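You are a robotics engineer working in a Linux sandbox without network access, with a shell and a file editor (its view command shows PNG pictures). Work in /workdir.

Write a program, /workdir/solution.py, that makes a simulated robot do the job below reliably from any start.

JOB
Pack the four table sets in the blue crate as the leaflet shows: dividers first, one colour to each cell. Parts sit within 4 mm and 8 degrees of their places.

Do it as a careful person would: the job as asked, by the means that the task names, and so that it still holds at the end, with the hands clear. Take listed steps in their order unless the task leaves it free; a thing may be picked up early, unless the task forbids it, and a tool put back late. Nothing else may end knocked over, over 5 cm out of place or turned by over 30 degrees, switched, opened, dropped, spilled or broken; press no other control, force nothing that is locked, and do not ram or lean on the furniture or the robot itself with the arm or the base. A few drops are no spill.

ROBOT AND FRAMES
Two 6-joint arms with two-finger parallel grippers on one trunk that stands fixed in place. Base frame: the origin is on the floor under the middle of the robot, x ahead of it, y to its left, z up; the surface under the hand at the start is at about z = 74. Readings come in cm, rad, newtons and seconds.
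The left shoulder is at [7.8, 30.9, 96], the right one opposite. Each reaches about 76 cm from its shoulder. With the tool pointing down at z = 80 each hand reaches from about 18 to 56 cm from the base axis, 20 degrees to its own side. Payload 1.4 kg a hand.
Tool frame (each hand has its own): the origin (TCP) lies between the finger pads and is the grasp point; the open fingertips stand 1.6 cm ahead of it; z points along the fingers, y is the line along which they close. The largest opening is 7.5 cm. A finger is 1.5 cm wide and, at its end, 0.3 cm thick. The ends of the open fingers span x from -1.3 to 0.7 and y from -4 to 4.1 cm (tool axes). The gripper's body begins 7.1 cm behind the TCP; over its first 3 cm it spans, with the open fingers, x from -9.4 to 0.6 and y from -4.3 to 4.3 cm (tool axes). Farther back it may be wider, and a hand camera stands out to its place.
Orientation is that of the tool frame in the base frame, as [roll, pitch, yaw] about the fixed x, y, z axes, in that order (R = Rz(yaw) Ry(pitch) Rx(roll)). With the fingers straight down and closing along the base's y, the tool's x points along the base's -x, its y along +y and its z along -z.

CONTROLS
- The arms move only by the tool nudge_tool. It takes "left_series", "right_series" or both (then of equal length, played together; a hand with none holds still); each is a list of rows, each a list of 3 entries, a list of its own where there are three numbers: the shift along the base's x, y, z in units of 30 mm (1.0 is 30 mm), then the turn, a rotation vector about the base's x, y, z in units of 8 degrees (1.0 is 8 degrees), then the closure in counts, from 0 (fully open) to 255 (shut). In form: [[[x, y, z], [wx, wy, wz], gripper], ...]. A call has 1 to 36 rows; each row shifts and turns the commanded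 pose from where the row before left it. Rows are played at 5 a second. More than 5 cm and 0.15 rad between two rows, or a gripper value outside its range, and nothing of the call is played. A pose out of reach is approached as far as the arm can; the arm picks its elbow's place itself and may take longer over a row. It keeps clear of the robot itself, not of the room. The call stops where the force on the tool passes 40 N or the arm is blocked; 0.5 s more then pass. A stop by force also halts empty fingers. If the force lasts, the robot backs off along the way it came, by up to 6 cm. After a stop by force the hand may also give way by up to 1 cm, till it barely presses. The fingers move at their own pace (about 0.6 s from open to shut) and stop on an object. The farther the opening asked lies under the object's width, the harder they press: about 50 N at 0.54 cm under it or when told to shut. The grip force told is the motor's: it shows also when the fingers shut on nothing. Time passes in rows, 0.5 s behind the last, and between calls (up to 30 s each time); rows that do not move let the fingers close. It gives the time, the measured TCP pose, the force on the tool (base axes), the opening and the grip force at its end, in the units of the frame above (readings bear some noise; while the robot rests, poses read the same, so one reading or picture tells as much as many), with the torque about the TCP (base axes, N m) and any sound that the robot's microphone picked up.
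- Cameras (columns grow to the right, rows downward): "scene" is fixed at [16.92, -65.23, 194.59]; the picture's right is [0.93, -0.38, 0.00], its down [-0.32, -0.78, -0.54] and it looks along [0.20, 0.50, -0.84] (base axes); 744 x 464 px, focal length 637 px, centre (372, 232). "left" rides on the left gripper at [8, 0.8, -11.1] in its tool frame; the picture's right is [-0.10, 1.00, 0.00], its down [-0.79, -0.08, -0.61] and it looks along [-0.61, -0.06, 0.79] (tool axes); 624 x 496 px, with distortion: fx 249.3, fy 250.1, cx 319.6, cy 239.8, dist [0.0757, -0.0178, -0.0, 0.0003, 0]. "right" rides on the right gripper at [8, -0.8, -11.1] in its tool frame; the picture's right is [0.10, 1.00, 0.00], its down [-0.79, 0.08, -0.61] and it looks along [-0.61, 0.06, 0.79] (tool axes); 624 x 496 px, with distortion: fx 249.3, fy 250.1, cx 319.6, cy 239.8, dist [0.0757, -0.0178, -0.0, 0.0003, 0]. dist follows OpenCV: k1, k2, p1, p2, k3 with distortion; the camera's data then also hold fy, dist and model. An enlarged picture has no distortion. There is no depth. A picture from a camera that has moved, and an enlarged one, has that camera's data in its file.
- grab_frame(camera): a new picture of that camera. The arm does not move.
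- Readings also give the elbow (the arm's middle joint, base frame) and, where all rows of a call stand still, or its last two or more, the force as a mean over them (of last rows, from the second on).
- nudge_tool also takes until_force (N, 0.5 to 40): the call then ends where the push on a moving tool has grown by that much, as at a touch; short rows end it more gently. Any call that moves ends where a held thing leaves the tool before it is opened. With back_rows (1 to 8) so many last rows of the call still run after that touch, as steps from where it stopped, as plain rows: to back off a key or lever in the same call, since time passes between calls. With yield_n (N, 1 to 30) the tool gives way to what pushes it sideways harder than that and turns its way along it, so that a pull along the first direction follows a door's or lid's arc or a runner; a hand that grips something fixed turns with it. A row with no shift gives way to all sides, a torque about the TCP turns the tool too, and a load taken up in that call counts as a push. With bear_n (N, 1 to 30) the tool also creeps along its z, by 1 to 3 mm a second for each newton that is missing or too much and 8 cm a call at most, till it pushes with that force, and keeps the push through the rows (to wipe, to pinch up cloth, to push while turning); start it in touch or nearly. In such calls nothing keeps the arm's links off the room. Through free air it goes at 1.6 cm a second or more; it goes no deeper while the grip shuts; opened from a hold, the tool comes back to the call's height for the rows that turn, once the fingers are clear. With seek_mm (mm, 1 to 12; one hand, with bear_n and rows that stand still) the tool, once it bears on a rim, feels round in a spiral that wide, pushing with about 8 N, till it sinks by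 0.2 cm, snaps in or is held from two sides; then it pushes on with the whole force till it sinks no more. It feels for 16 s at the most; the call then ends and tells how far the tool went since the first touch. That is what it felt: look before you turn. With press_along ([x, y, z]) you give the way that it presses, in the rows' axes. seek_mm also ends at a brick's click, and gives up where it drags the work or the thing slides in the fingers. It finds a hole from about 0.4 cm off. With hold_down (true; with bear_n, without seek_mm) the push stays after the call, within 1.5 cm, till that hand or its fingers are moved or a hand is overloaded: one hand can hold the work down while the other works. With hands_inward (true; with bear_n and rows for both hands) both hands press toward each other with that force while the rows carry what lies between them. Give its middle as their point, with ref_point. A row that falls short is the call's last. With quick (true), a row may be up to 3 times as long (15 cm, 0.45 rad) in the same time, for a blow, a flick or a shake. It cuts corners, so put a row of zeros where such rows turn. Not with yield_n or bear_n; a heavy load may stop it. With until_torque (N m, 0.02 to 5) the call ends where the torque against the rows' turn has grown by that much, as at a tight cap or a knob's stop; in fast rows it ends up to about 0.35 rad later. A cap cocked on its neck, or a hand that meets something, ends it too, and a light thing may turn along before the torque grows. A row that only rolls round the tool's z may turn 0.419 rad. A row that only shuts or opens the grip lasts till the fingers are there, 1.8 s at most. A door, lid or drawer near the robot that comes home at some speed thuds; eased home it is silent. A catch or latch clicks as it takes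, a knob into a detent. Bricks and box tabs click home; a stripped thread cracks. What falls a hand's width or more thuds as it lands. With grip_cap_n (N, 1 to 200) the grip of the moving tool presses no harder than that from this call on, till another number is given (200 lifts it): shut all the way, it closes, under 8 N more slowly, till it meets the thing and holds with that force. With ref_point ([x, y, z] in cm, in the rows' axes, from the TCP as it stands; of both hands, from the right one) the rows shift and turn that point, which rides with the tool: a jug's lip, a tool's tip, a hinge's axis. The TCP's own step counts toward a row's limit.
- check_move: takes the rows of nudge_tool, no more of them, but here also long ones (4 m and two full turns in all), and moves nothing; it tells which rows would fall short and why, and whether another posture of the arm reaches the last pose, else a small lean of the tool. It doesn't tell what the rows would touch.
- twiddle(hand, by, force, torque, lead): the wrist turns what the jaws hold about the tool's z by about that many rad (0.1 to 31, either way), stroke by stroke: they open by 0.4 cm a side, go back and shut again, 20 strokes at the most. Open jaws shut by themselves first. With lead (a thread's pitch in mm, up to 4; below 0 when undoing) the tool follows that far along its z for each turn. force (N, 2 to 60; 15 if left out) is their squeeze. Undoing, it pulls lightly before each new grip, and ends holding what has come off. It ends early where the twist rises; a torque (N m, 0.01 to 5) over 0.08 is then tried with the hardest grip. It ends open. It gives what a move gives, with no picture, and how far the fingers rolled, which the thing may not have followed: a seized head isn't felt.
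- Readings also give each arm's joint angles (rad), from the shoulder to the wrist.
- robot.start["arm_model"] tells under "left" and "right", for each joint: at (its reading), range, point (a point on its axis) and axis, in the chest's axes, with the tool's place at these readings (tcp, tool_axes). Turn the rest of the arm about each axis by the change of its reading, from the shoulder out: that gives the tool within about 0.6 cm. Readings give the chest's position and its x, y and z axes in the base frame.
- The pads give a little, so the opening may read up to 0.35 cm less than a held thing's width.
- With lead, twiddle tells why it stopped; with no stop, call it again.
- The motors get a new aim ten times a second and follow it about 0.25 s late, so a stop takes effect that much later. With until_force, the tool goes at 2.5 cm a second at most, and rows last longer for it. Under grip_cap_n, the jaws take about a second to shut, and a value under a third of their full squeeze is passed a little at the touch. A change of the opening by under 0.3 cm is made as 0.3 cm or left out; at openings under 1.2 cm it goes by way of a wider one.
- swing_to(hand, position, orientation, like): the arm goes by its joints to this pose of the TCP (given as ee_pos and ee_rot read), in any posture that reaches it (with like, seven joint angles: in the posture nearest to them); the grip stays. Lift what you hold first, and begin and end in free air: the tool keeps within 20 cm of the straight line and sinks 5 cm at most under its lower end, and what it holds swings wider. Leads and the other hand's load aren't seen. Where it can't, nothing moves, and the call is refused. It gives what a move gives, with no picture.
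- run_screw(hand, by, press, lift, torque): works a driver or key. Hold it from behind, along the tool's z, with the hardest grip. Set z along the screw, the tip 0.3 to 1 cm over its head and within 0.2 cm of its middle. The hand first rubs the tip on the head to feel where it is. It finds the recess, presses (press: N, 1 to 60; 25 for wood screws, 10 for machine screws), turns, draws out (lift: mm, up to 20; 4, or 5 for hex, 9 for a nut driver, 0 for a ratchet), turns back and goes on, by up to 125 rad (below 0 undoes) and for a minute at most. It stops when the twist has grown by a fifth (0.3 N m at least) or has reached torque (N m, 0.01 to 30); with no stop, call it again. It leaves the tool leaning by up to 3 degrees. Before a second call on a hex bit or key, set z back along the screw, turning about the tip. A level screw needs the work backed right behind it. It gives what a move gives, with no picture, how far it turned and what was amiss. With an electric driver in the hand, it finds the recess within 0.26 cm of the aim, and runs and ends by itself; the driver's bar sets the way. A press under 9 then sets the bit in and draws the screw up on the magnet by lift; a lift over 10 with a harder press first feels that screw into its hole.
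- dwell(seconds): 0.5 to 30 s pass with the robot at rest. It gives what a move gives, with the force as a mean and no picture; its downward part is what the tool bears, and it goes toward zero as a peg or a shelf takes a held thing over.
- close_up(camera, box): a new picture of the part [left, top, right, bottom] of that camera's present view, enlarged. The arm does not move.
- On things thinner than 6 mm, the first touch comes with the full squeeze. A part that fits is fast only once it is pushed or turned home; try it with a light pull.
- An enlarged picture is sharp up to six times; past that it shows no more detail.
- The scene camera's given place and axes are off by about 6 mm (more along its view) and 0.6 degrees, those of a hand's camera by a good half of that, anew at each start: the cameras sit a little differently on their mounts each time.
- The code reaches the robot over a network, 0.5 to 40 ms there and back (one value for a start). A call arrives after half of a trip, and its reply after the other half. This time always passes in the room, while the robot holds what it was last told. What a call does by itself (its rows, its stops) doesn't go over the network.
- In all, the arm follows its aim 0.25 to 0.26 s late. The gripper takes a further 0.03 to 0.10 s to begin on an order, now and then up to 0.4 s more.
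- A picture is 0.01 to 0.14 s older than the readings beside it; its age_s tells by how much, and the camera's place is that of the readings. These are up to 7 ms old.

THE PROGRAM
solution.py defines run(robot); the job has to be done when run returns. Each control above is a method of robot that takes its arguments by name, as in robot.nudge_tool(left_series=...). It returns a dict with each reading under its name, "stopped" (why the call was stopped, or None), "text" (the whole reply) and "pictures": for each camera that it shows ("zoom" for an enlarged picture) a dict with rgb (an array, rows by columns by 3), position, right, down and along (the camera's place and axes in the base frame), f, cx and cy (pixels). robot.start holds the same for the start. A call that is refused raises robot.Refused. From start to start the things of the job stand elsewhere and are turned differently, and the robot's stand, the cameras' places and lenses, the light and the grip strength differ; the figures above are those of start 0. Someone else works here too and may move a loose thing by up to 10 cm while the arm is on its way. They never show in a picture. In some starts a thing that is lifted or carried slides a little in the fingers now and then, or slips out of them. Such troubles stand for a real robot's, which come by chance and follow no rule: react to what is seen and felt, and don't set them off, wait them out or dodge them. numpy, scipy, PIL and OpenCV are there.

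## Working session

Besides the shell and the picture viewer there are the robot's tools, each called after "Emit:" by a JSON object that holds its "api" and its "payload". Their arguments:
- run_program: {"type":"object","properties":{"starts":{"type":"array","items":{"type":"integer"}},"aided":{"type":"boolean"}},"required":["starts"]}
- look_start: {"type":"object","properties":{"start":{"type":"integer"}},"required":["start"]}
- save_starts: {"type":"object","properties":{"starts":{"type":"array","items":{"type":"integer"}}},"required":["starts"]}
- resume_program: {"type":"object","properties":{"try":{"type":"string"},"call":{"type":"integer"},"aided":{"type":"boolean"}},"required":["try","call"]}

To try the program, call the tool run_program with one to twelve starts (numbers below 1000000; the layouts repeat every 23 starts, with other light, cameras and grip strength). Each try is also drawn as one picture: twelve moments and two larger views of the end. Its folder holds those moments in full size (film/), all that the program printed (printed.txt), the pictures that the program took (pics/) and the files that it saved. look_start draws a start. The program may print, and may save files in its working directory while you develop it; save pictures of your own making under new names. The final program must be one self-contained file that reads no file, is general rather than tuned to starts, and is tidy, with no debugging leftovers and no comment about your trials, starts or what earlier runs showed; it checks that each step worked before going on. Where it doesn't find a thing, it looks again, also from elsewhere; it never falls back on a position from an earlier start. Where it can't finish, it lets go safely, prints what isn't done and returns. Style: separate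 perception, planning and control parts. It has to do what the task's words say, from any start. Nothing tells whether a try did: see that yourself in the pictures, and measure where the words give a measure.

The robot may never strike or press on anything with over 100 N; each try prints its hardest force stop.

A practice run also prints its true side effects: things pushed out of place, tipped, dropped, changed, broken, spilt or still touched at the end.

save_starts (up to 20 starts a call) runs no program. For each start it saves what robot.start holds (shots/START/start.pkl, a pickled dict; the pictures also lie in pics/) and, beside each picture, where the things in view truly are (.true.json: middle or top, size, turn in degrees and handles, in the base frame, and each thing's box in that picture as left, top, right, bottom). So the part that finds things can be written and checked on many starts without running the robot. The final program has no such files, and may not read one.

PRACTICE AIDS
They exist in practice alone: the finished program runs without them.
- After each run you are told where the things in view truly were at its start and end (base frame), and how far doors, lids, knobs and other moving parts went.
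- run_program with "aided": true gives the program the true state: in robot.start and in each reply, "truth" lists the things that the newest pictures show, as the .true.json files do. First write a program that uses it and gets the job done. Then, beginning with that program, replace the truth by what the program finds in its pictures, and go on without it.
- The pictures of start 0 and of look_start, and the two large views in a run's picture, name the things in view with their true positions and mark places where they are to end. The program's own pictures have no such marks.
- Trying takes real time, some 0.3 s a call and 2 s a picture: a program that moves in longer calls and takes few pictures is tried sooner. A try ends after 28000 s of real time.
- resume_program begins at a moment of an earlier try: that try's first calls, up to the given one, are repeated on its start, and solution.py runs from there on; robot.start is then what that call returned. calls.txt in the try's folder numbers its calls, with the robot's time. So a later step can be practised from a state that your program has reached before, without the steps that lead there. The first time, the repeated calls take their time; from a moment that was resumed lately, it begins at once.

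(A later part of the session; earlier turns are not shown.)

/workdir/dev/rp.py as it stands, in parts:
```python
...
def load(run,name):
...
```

```bash
cd /workdir && grep -n "JOINT_LOW" src/a_base.py | head -2; python3 - <<'EOF'
import pickle,numpy as np
np.set_printoptions(precision=3,suppress=True,linewidth=200)
for run,a,b in (('036_start287',96,115),('033_start241',126,133),('033_start234',128,134),('033_start240',102,107),('036_start292',114,121)):
    print(run)
    for e in pickle.load(open(f'/workdir/runs/{run}/events.pkl','rb'))[1]:
        if a<=e[1]<=b and e[3][2]<1.1: print(' ',e[1],'from',e[3][1:5],'plan',e[4][1:5],'cmd',e[5][1:5],'got',e[6][1:5])
EOF
```

```text
109:JOINT_LOW = np.array([-2.48, -1.43, 0.45, -1.51, 0.14, -2.03])
157:    return min((q - JOINT_LOW).min(), (JOINT_HIGH - q).min())
036_start287
  96 from [1.101 0.808 0.643 1.114] plan [1.208 0.764 0.597 1.108] cmd [1.235 0.747 0.584 1.092] got [1.213 0.752 0.613 1.107]
  99 from [1.213 0.752 0.613 1.107] plan [1.213 0.752 0.591 1.115] cmd [1.228 0.747 0.568 1.129] got [1.216 0.747 0.583 1.117]
  100 from [1.216 0.747 0.583 1.117] plan [1.216 0.747 0.595 1.112] cmd [1.228 0.747 0.612 1.097] got [1.221 0.754 0.586 1.111]
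  101 from [1.221 0.754 0.586 1.111] plan [1.221 0.754 0.592 1.11 ] cmd [1.228 0.747 0.616 1.094] got [1.218 0.761 0.602 1.111]
  102 from [1.218 0.761 0.602 1.111] plan [1.218 0.761 0.587 1.111] cmd [1.228 0.752 0.574 1.105] got [1.216 0.762 0.598 1.112]
  103 from [1.216 0.762 0.598 1.112] plan [1.216 0.762 0.583 1.104] cmd [1.228 0.753 0.562 1.088] got [1.217 0.756 0.586 1.103]
  104 from [1.217 0.756 0.586 1.103] plan [1.221 0.756 0.586 1.103] cmd [1.249 0.753 0.578 1.097] got [1.224 0.754 0.583 1.101]
  106 from [1.222 0.753 0.601 1.09 ] plan [1.247 0.687 0.696 1.067] cmd [1.275 0.67  0.713 1.051] got [1.246 0.695 0.651 1.077]
  113 from [1.216 0.541 1.064 1.064] plan [1.239 0.244 1.337 1.063] cmd [1.095 0.45  1.24  1.064] got [1.103 0.478 1.214 1.064]
  115 from [1.103 0.478 1.214 1.063] plan [ 0.051  2.399 -0.017  1.639] cmd [ 0.035  2.41  -0.031  1.65 ] got [ 0.056  2.391 -0.007  1.637]
033_start241
  126 from [1.241 0.696 0.606 1.128] plan [1.241 0.696 0.619 1.133] cmd [1.25  0.702 0.634 1.145] got [1.238 0.716 0.619 1.136]
  127 from [1.238 0.716 0.619 1.136] plan [1.238 0.716 0.604 1.135] cmd [1.25  0.707 0.585 1.142] got [1.239 0.707 0.607 1.135]
  128 from [1.239 0.707 0.607 1.135] plan [1.245 0.707 0.607 1.135] cmd [1.27  0.707 0.599 1.14 ] got [1.245 0.716 0.595 1.134]
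  130 from [1.245 0.71  0.617 1.126] plan [1.28  0.619 0.744 1.095] cmd [1.305 0.601 0.758 1.08 ] got [1.284 0.615 0.711 1.108]
  131 from [1.284 0.615 0.711 1.108] plan [1.352 0.216 1.078 1.094] cmd [1.182 0.45  0.965 1.08 ] got [1.201 0.534 0.966 1.094]
  132 from [1.201 0.534 0.966 1.094] plan [0.075 2.332 0.063 1.634] cmd [0.087 2.315 0.043 1.642] got [0.075 2.299 0.061 1.632]
033_start234
  128 from [1.232 0.71  0.883 0.948] plan [1.232 0.71  0.872 0.925] cmd [1.247 0.701 0.859 0.906] got [1.231 0.71  0.874 0.922]
  129 from [1.231 0.71  0.874 0.922] plan [1.243 0.71  0.874 0.922] cmd [1.271 0.701 0.868 0.915] got [1.242 0.71  0.864 0.922]
  130 from [1.242 0.71  0.864 0.922] plan [1.244 0.71  0.864 0.922] cmd [1.273 0.702 0.868 0.916] got [1.241 0.712 0.863 0.922]
  132 from [1.243 0.703 0.894 0.915] plan [1.28  0.615 1.009 0.909] cmd [1.308 0.595 1.015 0.891] got [1.281 0.616 0.969 0.913]
  133 from [1.281 0.616 0.969 0.913] plan [1.342 0.232 1.33  0.908] cmd [1.174 0.45  1.218 0.889] got [1.196 0.469 1.206 0.909]
033_start240
  102 from [1.15  0.86  0.785 1.176] plan [1.15  0.86  0.768 1.157] cmd [1.164 0.851 0.755 1.143] got [1.148 0.861 0.769 1.159]
  103 from [1.148 0.861 0.769 1.159] plan [1.157 0.861 0.769 1.159] cmd [1.184 0.853 0.763 1.153] got [1.158 0.862 0.763 1.159]
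  105 from [1.157 0.855 0.791 1.159] plan [1.246 0.636 1.096 1.16 ] cmd [1.273 0.619 1.105 1.153] got [1.248 0.637 1.028 1.166]
  106 from [1.248 0.637 1.028 1.166] plan [1.307 0.258 1.415 1.159] cmd [1.17  0.45  1.319 1.146] got [1.194 0.475 1.3   1.159]
  107 from [1.194 0.475 1.3   1.159] plan [1.004 0.828 1.038 1.821] cmd [1.03  0.841 1.025 1.833] got [1.007 0.83  1.039 1.818]
036_start292
  114 from [1.27  0.708 0.826 0.824] plan [1.27  0.708 0.805 0.829] cmd [1.284 0.7   0.793 0.842] got [1.265 0.717 0.8   0.827]
  115 from [1.265 0.717 0.8   0.827] plan [1.274 0.717 0.8   0.827] cmd [1.301 0.708 0.794 0.834] got [1.275 0.713 0.798 0.828]
  117 from [1.275 0.707 0.825 0.82 ] plan [1.314 0.613 0.947 0.81 ] cmd [1.341 0.596 0.962 0.792] got [1.314 0.615 0.911 0.817]
  118 from [1.314 0.615 0.911 0.817] plan [1.164 0.66  1.049 0.808] cmd [1.129 0.643 1.064 0.79 ] got [1.167 0.662 1.058 0.812]
```

```bash
cd /workdir; wc -l src/*.py; cat src/g_task.py
```

```text
   184 src/a_base.py
   233 src/b_shapes.py
   434 src/c_perception.py
   606 src/d_world.py
   530 src/e_planning.py
   178 src/f_control.py
   547 src/g_task.py
   121 src/z_dev.py
  2833 total


# ======================================================================================================
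# TASK
# ======================================================================================================

class Scout:
    """Takes the arms through free air, and keeps the world up to date with what their cameras see."""

    def __init__(self, world, rig):
        self.world, self.rig = world, rig
        self.used = {name: [] for name in HANDS}
        self.clues, self.crate_known = [], False

    def travel(self, hand, q, gap=FULL_GAP):
        """Takes an arm to joint readings; empty fingers take a gap on the way."""
        load = self.world.load_of(hand)
        if not load:
            self.rig.set_gap(hand, gap)
        surroundings = surroundings_of(self.world, [load], [self.world.other(hand)])
        self.rig.fly(hand, plan_path(hand, surroundings, q, hand.gap if load else max(gap, hand.gap), load))

    def park(self, hand, outward=60):
        if np.linalg.norm(hand.reading - folded(outward)) > 0.1:
            self.travel(hand, folded(outward))

    def make_room(self, worker, tools, target):
        """Has the other arm stand clear of a worker's way through some tool poses, with its camera on a target."""
        watcher = self.world.other(worker)
        q = watching_posture(self.world, watcher, worker, [worker.reading_for(tool) for tool in tools], target)
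        if q is not watcher.reading:
            self.travel(watcher, q)

    def look(self, cameras, subject=None, target=None, radius=17.0):
        """Takes pictures and updates all that they show. Gives them, and whether the subject was found."""
        world = self.world
        views = [self.rig.picture(camera, subject.middle if subject else target, radius) for camera in cameras]
        if world.observe(views, world.crate) is False:
            matched, shown = world.agreement(views, world.crate)
            if matched < 0.45 * (shown - 20):
                self.crate_known = False
                raise Setback('the crate is not where it was')
        for thing, view in itertools.product(world.things, views):
            if thing not in (subject, world.crate):
                world.take_in(view, thing)
        for view in views if subject else ():
            world.reconsider(view, subject)
        return views, subject and world.observe(views, subject)

    def confirm(self, thing, *camera_sets):
        """Gives the first pictures that show a thing. If none does and no hand has it, it counts as lost."""
        for cameras in camera_sets:
            views, seen = self.look(cameras, thing)
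            if seen and not self.world.miscoloured(views, thing):
                return views
        if not thing.holder:
            self.lose(thing)
        raise Setback(f'the {thing} is not where it was')

    def lose(self, thing):
        self.clues.insert(0, thing.middle)
        self.world.things.remove(thing)
        self.world.shake(thing.middle)

    def find_crate(self):
        for camera, *turns in LOOKOUTS:
            for outward, name in sorted(zip(turns, HANDS), reverse=True):
                self.park(self.world.hands[name], outward)
            self.crate_known = any(self.world.discover_crate(self.rig.picture(camera, pose[:3, 3], 22))
                                   for pose in self.world.crate_candidates(self.rig.picture(camera))[:2])
            if self.crate_known:
                return
        raise Setback('the crate was not found')

    def scan(self, name, spots):
        """Views of spots on the table, each from a new posture of a hand, and one by the scene camera.

        Each comes with its camera's pose relative to the crate, which outlasts later corrections."""
        world, hand, records = self.world, self.world.hands[name], []
        self.park(world.other(hand))
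        for spot in spots:
            q = viewpoint(hand, surroundings_of(world), spot, self.used[name])
            if q is not None:
                self.used[name].append(q)
                self.travel(hand, q)
                view, = self.look([name])[0]
                world.see_jaws(view)
                records.append((view, inverse(world.crate.pose) @ view.pose))
        view, = self.look(['scene'], target=np.mean(spots, axis=0) + 3 * Z, radius=20)[0]
        return records + [(view, inverse(world.crate.pose) @ view.pose)]

    def discover(self, records, wanted, centre=None):
        for view, local in records:
            view.pose = self.world.crate.pose @ local
        self.world.discover([view for view, _ in records], wanted, centre)

    def calibrate(self, name):
        """Learns an arm's errors from views of the crate."""
        crate = self.world.crate
        self.scan(name, [crate.pose[:3, 3]] * 3)
        matched, shown = self.world.agreement([self.rig.picture(name)], crate)
        if matched < 0.75 * max(shown, 50):
            raise Setback(f'the {name} camera does not show the crate where it should be')

    def survey(self, wanted):
        """Calibrates the arms and finds the parts beside the crate."""
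        crate, records = self.world.crate, []
        for name, side in SIDE.items():
            self.calibrate(name)
            records += self.scan(name, crate.pose[:3, 3] + SURVEY_SPOTS * (1, side, 1))
        self.discover(records, wanted)

    def search(self, wanted):
        """Looks for missing parts: where they were last seen, near their like, and then all over the table."""
        world = self.world
        clues = self.clues[:world.missing(wanted).total()]
        centres = clues + [clue + 13 * offset for clue in clues for offset in circle(3)]
        centres += [thing.middle for kind, _ in world.missing(wanted) for thing in world.of_kind(kind)]
        centres += [world.crate.middle + y * Y for y in (-35, 35, 0)]
        for area in apart(np.array([shift(x, y, TABLE_Z) for x, y, _ in centres]), 12, 8):
            if world.missing(wanted):
                records = self.scan('left' if area[1, 3] > 0 else 'right', apply(area, 4 * circle(3)))
                self.discover(records, wanted, area[:3, 3] if clues else None)

    def look_over(self):
        """Sees whether the table sets have stayed where they were put."""
        world, target = self.world, self.world.crate.middle + 4 * Z
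        for hand in world.hands.values():
            self.make_room(hand, [hand.pose], target)
        views, _ = self.look(CAMERAS, target=target, radius=20)
        for kind in ('spoon', 'cup', 'bowl', 'dish'):
            for thing in world.of_kind(kind):
                world.observe(views, thing)


SURVEY_SPOTS = np.array([(0, 20, 0), (6, 32, 0), (-8, 38, 0), (0, 44, 0)])
CAMERAS = ('scene',) + HANDS


class Handler:
    """Takes parts and sets them down."""

    def __init__(self, world, rig, scout):
        self.world, self.rig, self.scout = world, rig, scout
        self.vacated, self.drifts = [], {}

    def pick(self, thing, hold):
        """Takes a thing from where it stands, or from the other hand."""
        hand, grasp, rig, giver = hold.hand, hold.grasp, self.rig, thing.holder
        reach, way = inverse(thing.slack_pose) @ hold.tool, way_out(hold.tool, grasp)

        def tool_as_seen():
            seen = thing.slack_pose @ reach
            distance, angle = np.linalg.norm(twist_between(hold.tool, seen).reshape(2, 3), axis=1)
            if angle > 30 * DEG or (distance + 6 * angle > 1.2 and not giver and NO_HOLD
                                    is Router(self.world, thing).best_hold(hand, grasp, [seen], grasp.entry_gap)):
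                raise Setback(f'the {thing} stands otherwise than it seemed')
            return seen

        if thing.kind == 'spoon':
            self.scout.look(['scene'], thing)
        rig.get_in_step(hand)
        self.scout.travel(hand, hand.reading_for(moved(hold.tool, grasp.standoff * way)), grasp.entry_gap)
        self.scout.confirm(thing, HANDS if giver else [hand.name], CAMERAS)
        tool = tool_as_seen()
        rig.line(hand, moved(tool, (grasp.standoff - 1) * way), moved(tool, 0.4 * way))
        rig.expect(hand, hand.reading_for(tool), 1.3)
        self.scout.look([hand.name] + ['scene'] * (not thing.round or not thing.upright), thing)
        tool = tool_as_seen()
        rig.aim(hand, [Z], np.eye(4), apply(tool, [Z]), (0.1, 0.1, 0.1))
        rig.lower(hand, Z, apply(tool, Z)[2], 0.12)
        if (sag := tool[2, 3] - hand.pose[2, 3]) > 0.45:
            rig.hoist(hand, Z, sag - 0.1)
        rig.expect(hand, hand.reading_for(tool), 0.8)
        rig.grip(hand, 0)
        if hand.empty or hand.gap > grasp.entry_gap - 0.7:
            raise Setback(f'the fingers have not closed on the {thing}')
        # The fingers square the thing between them, but leave it as it is along their pads.
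        held = from_twist(twist_between(hand.pose, thing.pose @ reach) * (1, 0, 1, 0, 1, 0)) @ inverse(grasp.holding)
        if giver:
            given = thing.grasp
            rig.grip(giver, given.exit_gap)
            self.attach(thing, hold, held)
            rig.withdraw(giver, given)
        else:
            self.draw_out(thing, hold, held)

    def attach(self, thing, hold, held):
        """Believes a thing to be held. An upright cup, gripped across its rim, has hardly moved."""
        share = 0.16 if thing.kind == 'cup' and thing.upright else 1.0
        thing.grasp = hold.grasp
        self.world.put(thing, hold.hand.pose @ held, share * held_spread(thing, held), hold.hand)

    def draw_out(self, thing, hold, held):
        """Lifts a thing off its place. If the arm sags, it has stuck and its tray hangs on it, so it is put back.

        If it won't go all the way back, it has come free meanwhile."""
        hand, carrier, stand = hold.hand, thing.parent, thing.slack_pose
        pocketed = thing.upright and not thing.round
        free = stand @ inverse(held) if pocketed and thing.kind == 'spoon' else eased(thing, hand.pose)
        slide = (free - hand.pose)[:3, 3] * (thing.kind == 'divider')
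        self.world.drag(carrier, free[:3, 3], 0.7 * slide, 0.03 if thing.round else 0.2 + 0.3 * np.linalg.norm(slide))
        if thing.upright and not thing.in_crate:
            self.vacated.append((thing.kind, self.world.tracker.leave_behind(thing)))
        self.attach(thing, hold, held)
        if np.linalg.norm(free - hand.pose) > 0.15:
            self.rig.line(hand, free, stride=0.5)
        for _ in range(3):
            self.rig.line(hand, lifted := moved(free, LIFT * way_up(thing, free)))
            usual_sag = 2.0 if not pocketed else 0.5 if thing.kind == 'spoon' and hand.burden > 7.5 else 1.2
            if hand.pose[2, 3] > lifted[2, 3] - usual_sag:
                return
            self.world.drag(carrier, free[:3, 3], 0 * Z, 0.5)
            self.rig.line(hand, free, stride=0.7)
            if hand.pose[2, 3] < free[2, 3] + 0.7:
                self.let_go(thing, stand, carrier)
                break
        raise Setback(f'the {thing} has stuck')

    def let_go(self, thing, pose, carrier):
        hand = thing.holder
        self.rig.grip(hand, thing.grasp.exit_gap)
        self.world.put(thing, pose, resting_spread(pose, *SETTLING[thing.kind]), carrier)
        if not thing.upright:
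            self.world.tracker.restart(thing, loose_spread(thing.shape, 0.3))
        self.rig.withdraw(hand, thing.grasp)

    def check_hold(self, thing, cameras):
        """Sees how a thing now sits in the fingers. True if the pictures tell it."""
        _, seen = self.scout.look(cameras, thing, radius=13 if thing.kind == 'spoon' else 17)
        if thing.holder.empty and not seen:
            raise Setback(f'the {thing} has left the fingers')
        return seen

    def hand_over(self, thing, goal):
        """Passes a thing to the other hand. Gives the hold with which that one will set it down at a goal."""
        giver, taker = thing.holder, self.world.other(thing.holder)
        self.check_hold(thing, [giver.name, 'scene'])
        router = Router(self.world, thing)
        meeting = router.meeting(giver, thing.grasp, router.receivable(taker, goal))
        if meeting is None:
            raise Setback(f'the {thing} cannot be handed over')
        self.scout.make_room(giver, [meeting.giving], meeting.giving[:3, 3])
        self.scout.travel(giver, giver.reading_for(meeting.giving))
        expected = thing.pose
        self.check_hold(thing, HANDS)
        if np.linalg.norm(twist_between(expected, thing.pose)[3:]) > 30 * DEG:
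            raise Setback(f'the {thing} sits in the fingers otherwise than it seemed')
        self.pick(thing, meeting.put._replace(tool=thing.pose @ meeting.taking))
        if meeting.put.tool is not None:
            self.scout.make_room(taker, [meeting.put.tool], goal.pose[:3, 3] + 4 * Z)
        return meeting.put

    def put_down(self, thing, goal, hold):
        """Sets a thing down at a goal. A vessel is aimed against the drift that it has had there before."""
        hand, grasp, halfway = hold.hand, hold.grasp, stagger(self.world, thing, goal) / 2
        drift = self.drifts.setdefault((goal, hand, id(grasp)), np.zeros(3))
        seat = min((Frame(shift(*halfway - drift) @ spin @ grasp.release, goal) for spin in symmetries(thing)),
                   key=lambda seat: np.linalg.norm(twist_between(tool_for(thing, seat.pose), hold.tool)[3:]))
        self.scout.travel(hand, hand.reading_for(tool_for(thing, seat.pose, LIFT)))
        self.scout.make_room(hand, [hold.tool], goal.pose[:3, 3] + 4 * Z)
        self.check_hold(thing, [hand.name] if thing.round else HANDS)
        if thing.round or tilt_of(seat.pose) > 45 * DEG:
            self.set_down(thing, seat)
        elif thing.kind == 'spoon':
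            self.insert_spoon(thing, seat)
        else:
            self.insert_divider(thing, seat)
        self.let_go(thing, seat.pose @ inverse(grasp.release), goal.parent)
        views = self.scout.confirm(thing, HANDS, CAMERAS)
        for vessel in stack_at(self.world, goal)[1:]:
            self.world.observe(views, vessel)
        if thing.round and thing.upright:
            miss = apply(inverse(goal.pose), thing.pose[:3, 3]) - halfway
            drift[:2] = np.clip(drift + miss / 2, -0.25, 0.25)[:2]

    def dip(self, thing, seat, points, targets, tolerances, depth):
        """Aims points of a held thing at targets in a seat's axes, and lowers the first by a depth past its target."""
        held = apply(thing.local, points)
        self.rig.aim(thing.holder, held, seat.pose, np.array(targets), tolerances)
        self.rig.lower(thing.holder, held[0], apply(seat.pose, targets[0])[2] - depth, 0.2 + 0.2 * depth)

    def insert_divider(self, thing, seat):
        """Dips the near end into its slot, sets it against the wall, and lets the far end down into its own slot.

        An end that has drifted beside its slot is next aimed against that drift."""
        hand, rim = thing.holder, Crate.HEIGHT - Crate.FLOOR
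        toward = np.sign(seat.pose[:3, 0] @ (arm_base(hand.name) - seat.pose[:3, 3]))
        ends, depths, drifts = np.array([12.7 * toward * X, -12.7 * toward * X]), np.zeros(2), np.zeros(2)

        def hold_ends_at(near, far, past):
            slanted = seat.pose @ shift(past * toward) @ turn('y', toward * (far - near) / 25.4)
            self.rig.line(hand, tool_for(thing, slanted, (near + far) / 2), stride=0.7)

        def depths_and_misses():
            self.check_hold(thing, CAMERAS)
            x, y, z = apply(inverse(seat.pose) @ thing.pose, ends).T
            return (rim - z) * (abs(x) > 12.1) * (abs(y) < 0.4), np.clip(y, -0.25, 0.25)

        for aside in (0, 0, 0, 0.13, -0.13) * 2:
            if depths[0] < 0.25:
                hold_ends_at(rim + 0.5, rim + 2.3, -0.2)
                self.check_hold(thing, CAMERAS)
                self.dip(thing, seat, ends, ends + (-0.2 * toward, aside - drifts[0], rim),
                         [(0.12, 0.045, 0.1), (9, 0.12, 99)], 0.8)
                depths, misses = depths_and_misses()
                drifts[0] += 0.6 * (misses[0] - aside)
            if depths[0] >= 0.25:
                hold_ends_at(rim - 1.0, rim + 0.6, 0.1)
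                self.check_hold(thing, CAMERAS)
                for height, leeway, depth in ((0.25, 0.1, 0), (0.1, 0.05, 1.0)):
                    targets = ends[::-1] + [(0.1 * toward, aside - drifts[1], rim + height), 2.7 * Z]
                    self.dip(thing, seat, ends[::-1], targets, [(0.15, leeway, 0.1), (9, 0.15, 99)], depth)
                depths, misses = depths_and_misses()
                drifts[1] += 0.6 * (misses[1] - aside)
            if min(depths) >= 0.25:
                hold_ends_at(-0.5, -0.5, 0)
                depths, _ = depths_and_misses()
            if min(depths) > rim - 1.0:
                return
        raise Setback(f'the {thing} does not go into its slots')

    def insert_spoon(self, thing, seat):
        hand, rim = thing.holder, Crate.POCKET_TOP - Crate.FLOOR
        for x, y in ((0, 0), (0, 0), (0.25, 0), (-0.25, 0), (0, 0.25), (0, -0.25)):
            self.rig.line(hand, tool_for(thing, seat.pose, rim + 0.7))
            self.check_hold(thing, CAMERAS)
            self.dip(thing, seat, [0 * Z], [(x, y, rim)], (0.06, 0.06, 0.1), 0.9)
            if (inverse(seat.pose) @ thing.pose)[2, 3] < rim - 0.45:
                self.rig.line(hand, tool_for(thing, seat.pose, 1.8), tool_for(thing, seat.pose), stride=0.7)
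                seen = self.check_hold(thing, HANDS)
                if seen and ground_distance(thing, seat) < 0.6 and (thing.pose - seat.pose)[2, 3] < 1.2:
                    return
            self.world.tracker.loosen(thing, held_spread(thing, thing.local) / 4)
        raise Setback(f'the {thing} does not go into its pocket')

    def set_down(self, thing, seat):
        self.rig.line(thing.holder, tool_for(thing, seat.pose, 5.5), tool_for(thing, seat.pose, 0.8))
        self.check_hold(thing, CAMERAS)
        for leeway in (0.15, 0.19, math.inf):
            self.dip(thing, seat, [0 * Z], [0 * Z], (0.08, 0.08, 0.1), 0.03)
            if ground_distance(thing, seat) < leeway:
                return
            self.rig.hoist(thing.holder, thing.local[:3, 3], 0.6)

    def set_aside(self, thing):
        """Gets rid of a held thing that can't be packed."""
        hand = thing.holder
        self.scout.park(self.world.other(hand))
        tool = landing(self.world, thing)
        if tool is None:
            raise Setback(f'there is no room to set the {thing} down')
        self.scout.travel(hand, hand.reading_for(moved(tool, LIFT * Z)))
        self.rig.line(hand, tool)
        self.let_go(thing, thing.pose, self.world.carrier_at(thing.middle))

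    def get_clear(self):
        """Takes both hands into free air after a setback, and forgets a thing that has left the fingers."""
        self.rig.call('dwell', seconds=1.0)
        for hand in self.world.hands.values():
            self.rig.get_in_step(hand)
            load = self.world.load_of(hand)
            if not load and hand.grip_force > 10:
                self.rig.grip(hand, min(FULL_GAP, hand.gap + 1.5))
            if hand.pose[2, 3] < CRUISING_Z - 2:
                self.rig.line(hand, moved(hand.pose, LIFT * (Z if load else way_out(hand.pose))))
            if load and hand.empty and not self.scout.look([hand.name], load)[1]:
                self.scout.lose(load)


def tool_for(thing, pose, height=0.0):
    """The tool's pose that holds a thing at some height above a pose."""
    return moved(pose @ inverse(thing.local), height * Z)


class Packer:
    """Works through the leaflet until every place is seen to be filled."""
    ATTEMPTS, SETBACKS = 8, 25

    def __init__(self, robot):
        self.world = World(robot.start)
        self.rig = Rig(robot, self.world)
        self.scout = Scout(self.world, self.rig)
        self.handler = Handler(self.world, self.rig, self.scout)
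        self.steps, self.latest, self.setbacks = [], None, 0

    @property
    def places(self):
        return [place for step in self.steps for place in step]

    @property
    def wanted(self):
        return Counter((place.kind, place.colour) for place in self.places)

    def attempt(self, action, *arguments):
        """Runs an action. After a setback, says so and gets the hands clear. True if it worked."""
        try:
            action(*arguments)
            return True
        except Setback as setback:
            print(f'Setback: {setback}.')
        self.setbacks += 1
        self.world.unsettle()
        for _ in range(3):
            with contextlib.suppress(Setback):
                self.handler.get_clear()
                break
        return False

    def sits_well(self, thing, place):
        """A vessel that has just been set down has to leave a margin, and be centred on the one under it too."""
        if place is self.latest and place.attempts < 4 and thing.round:
            stacked = place.pose @ shift(*stagger(self.world, thing, place))
            return max(misfit(thing, place.pose), misfit(thing, stacked)) < 0.65 + 0.07 * place.attempts
        return misfit(thing, place.pose) < 1

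    def occupant(self, place):
        return next((thing for thing in self.world.of_kind(place.kind, place.colour)
                     if not thing.holder and self.sits_well(thing, place)), None)

    def open_places(self):
        """The empty places for a part in hand, or else of the first step that has any.

        If the upper divider is home, so is the lower."""
        held = [thing.kind for thing in self.world.loads]
        steps = self.steps[2:] if self.occupant(self.places[1]) else self.steps
        steps = sorted(steps, key=lambda step: step[0].kind not in held)
        return next(filter(None, ([place for place in step if not self.occupant(place)] for step in steps)), [])

    def unpacked(self, kind, colour=None):
        packed = [self.occupant(place) for place in self.places]
        return [thing for thing in self.world.of_kind(kind, colour) if thing not in packed]

    def choose(self, places):
        """The next errand toward filling some places, or None."""
        kind, errands = places[0].kind, []
        for colour in dict.fromkeys(place.colour for place in places):
            errands += share_out(self.world, self.unpacked(kind, colour),
                                 [place for place in places if place.colour == colour],
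                                 self.rests_for(kind), self.free_spots())
        return most_urgent([errand for errand in errands if errand.route.take])

    def free_spots(self):
        """The spots on the trays from which a dish or a bowl has gone."""
        spots = [spot for kind, spot in self.handler.vacated if kind in ('dish', 'bowl')]
        return unoccupied(spots, self.world.things, 10)

    def rests_for(self, kind):
        """The free places where a thing of some kind can stand for a while."""
        places = unoccupied([place for place in self.places if place.kind == kind], self.world.of_kind(kind), 4)
        if kind == 'spoon':
            return [Frame(place.local @ flip, place.parent) for place in places for flip in FLIPS]
        return {'divider': [], 'dish': self.free_spots()}.get(kind, self.free_spots() + places)

    @contextlib.contextmanager
    def venturing(self, hold):
        """Remembers a hold that ends in a setback, so that others are preferred from then on."""
        try:
            yield
        except Setback:
            self.world.mishaps.append(hold.tool)
            raise

    def carry(self, thing, route):
        _, take, put, stop = route
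        self.scout.make_room(take.hand, [hold.tool for hold in (take, put) if hold.hand is take.hand],
                             stop.pose[:3, 3] + 4 * Z)
        if not thing.holder:
            with self.venturing(take):
                self.handler.pick(thing, take)
        if put.hand is not take.hand:
            put = self.handler.hand_over(thing, stop)
        if put.tool is not None:
            with self.venturing(put):
                self.handler.put_down(thing, stop, put)

    def uncover(self, place):
        """Moves the vessels of later steps off a place, onto free spots."""
        for vessel in stack_at(self.world, place):
            if ORDER.index(vessel.kind) > ORDER.index(place.kind):
                route = Router(self.world, vessel).to_any(self.free_spots())
                if not route.take:
                    raise Setback(f'the {vessel} is in the way')
                self.carry(vessel, route)

    def fill_one(self, places):
        if not self.scout.crate_known:
            self.scout.find_crate()
        for place in places:
            self.uncover(place)
        missing = self.world.missing(self.wanted)
        if any(missing[place.kind, place.colour] for place in places):
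            self.scout.search(self.wanted)
        thing, self.latest, route = self.choose(places) or (None, places[0], None)
        self.latest.attempts += 1
        for load in self.world.loads:
            if load is not thing:
                self.handler.set_aside(load)
                raise Setback(f'the {load} could not be packed as it was held')
        if thing is None:
            for doubtful in self.unpacked(places[0].kind):
                self.scout.lose(doubtful)
            raise Setback(f'no {places[0].colour} {places[0].kind} is within reach')
        self.carry(thing, route)
        if route.stop is not self.latest and (route := Router(self.world, thing).best_route(self.latest)).take:
            self.carry(thing, route)

    def get_bearings(self):
        self.world.forget()
        for name, hand in self.world.hands.items():
            self.world.see_jaws(self.rig.picture(name))
            self.rig.get_in_step(hand)
        self.scout.find_crate()
        self.steps = leaflet_steps(self.world.crate)
        self.scout.survey(self.wanted)
        self.scout.search(self.wanted)

    def stand_back(self):
        for thing in self.world.loads:
            self.handler.set_aside(thing)
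        for hand in sorted(self.world.hands.values(), key=lambda hand: -hand.pose[2, 3]):
            self.scout.park(hand, 20)

    def persist(self, action):
        return any(self.attempt(action) for _ in range(3))

    def fill_all(self):
        """Fills places until a look over the crate shows none empty, or until trying has become hopeless."""
        while (places := self.open_places()) and self.setbacks < self.SETBACKS:
            if max(place.attempts for place in places) >= self.ATTEMPTS:
                break
            self.attempt(self.fill_one, places)
            if not self.open_places():
                self.persist(self.scout.look_over)

    def pack(self):
        if not self.persist(self.get_bearings):
            print('Nothing is packed: the crate was not found.')
            return
        self.fill_all()
        self.persist(self.stand_back)
        left = [f'{place.colour} {place.kind}' for place in self.places if not self.occupant(place)]
        print('Not packed: ' + ', '.join(left) + '.' if left else 'All parts are packed.')


def run(robot):
    Packer(robot).pack()
```

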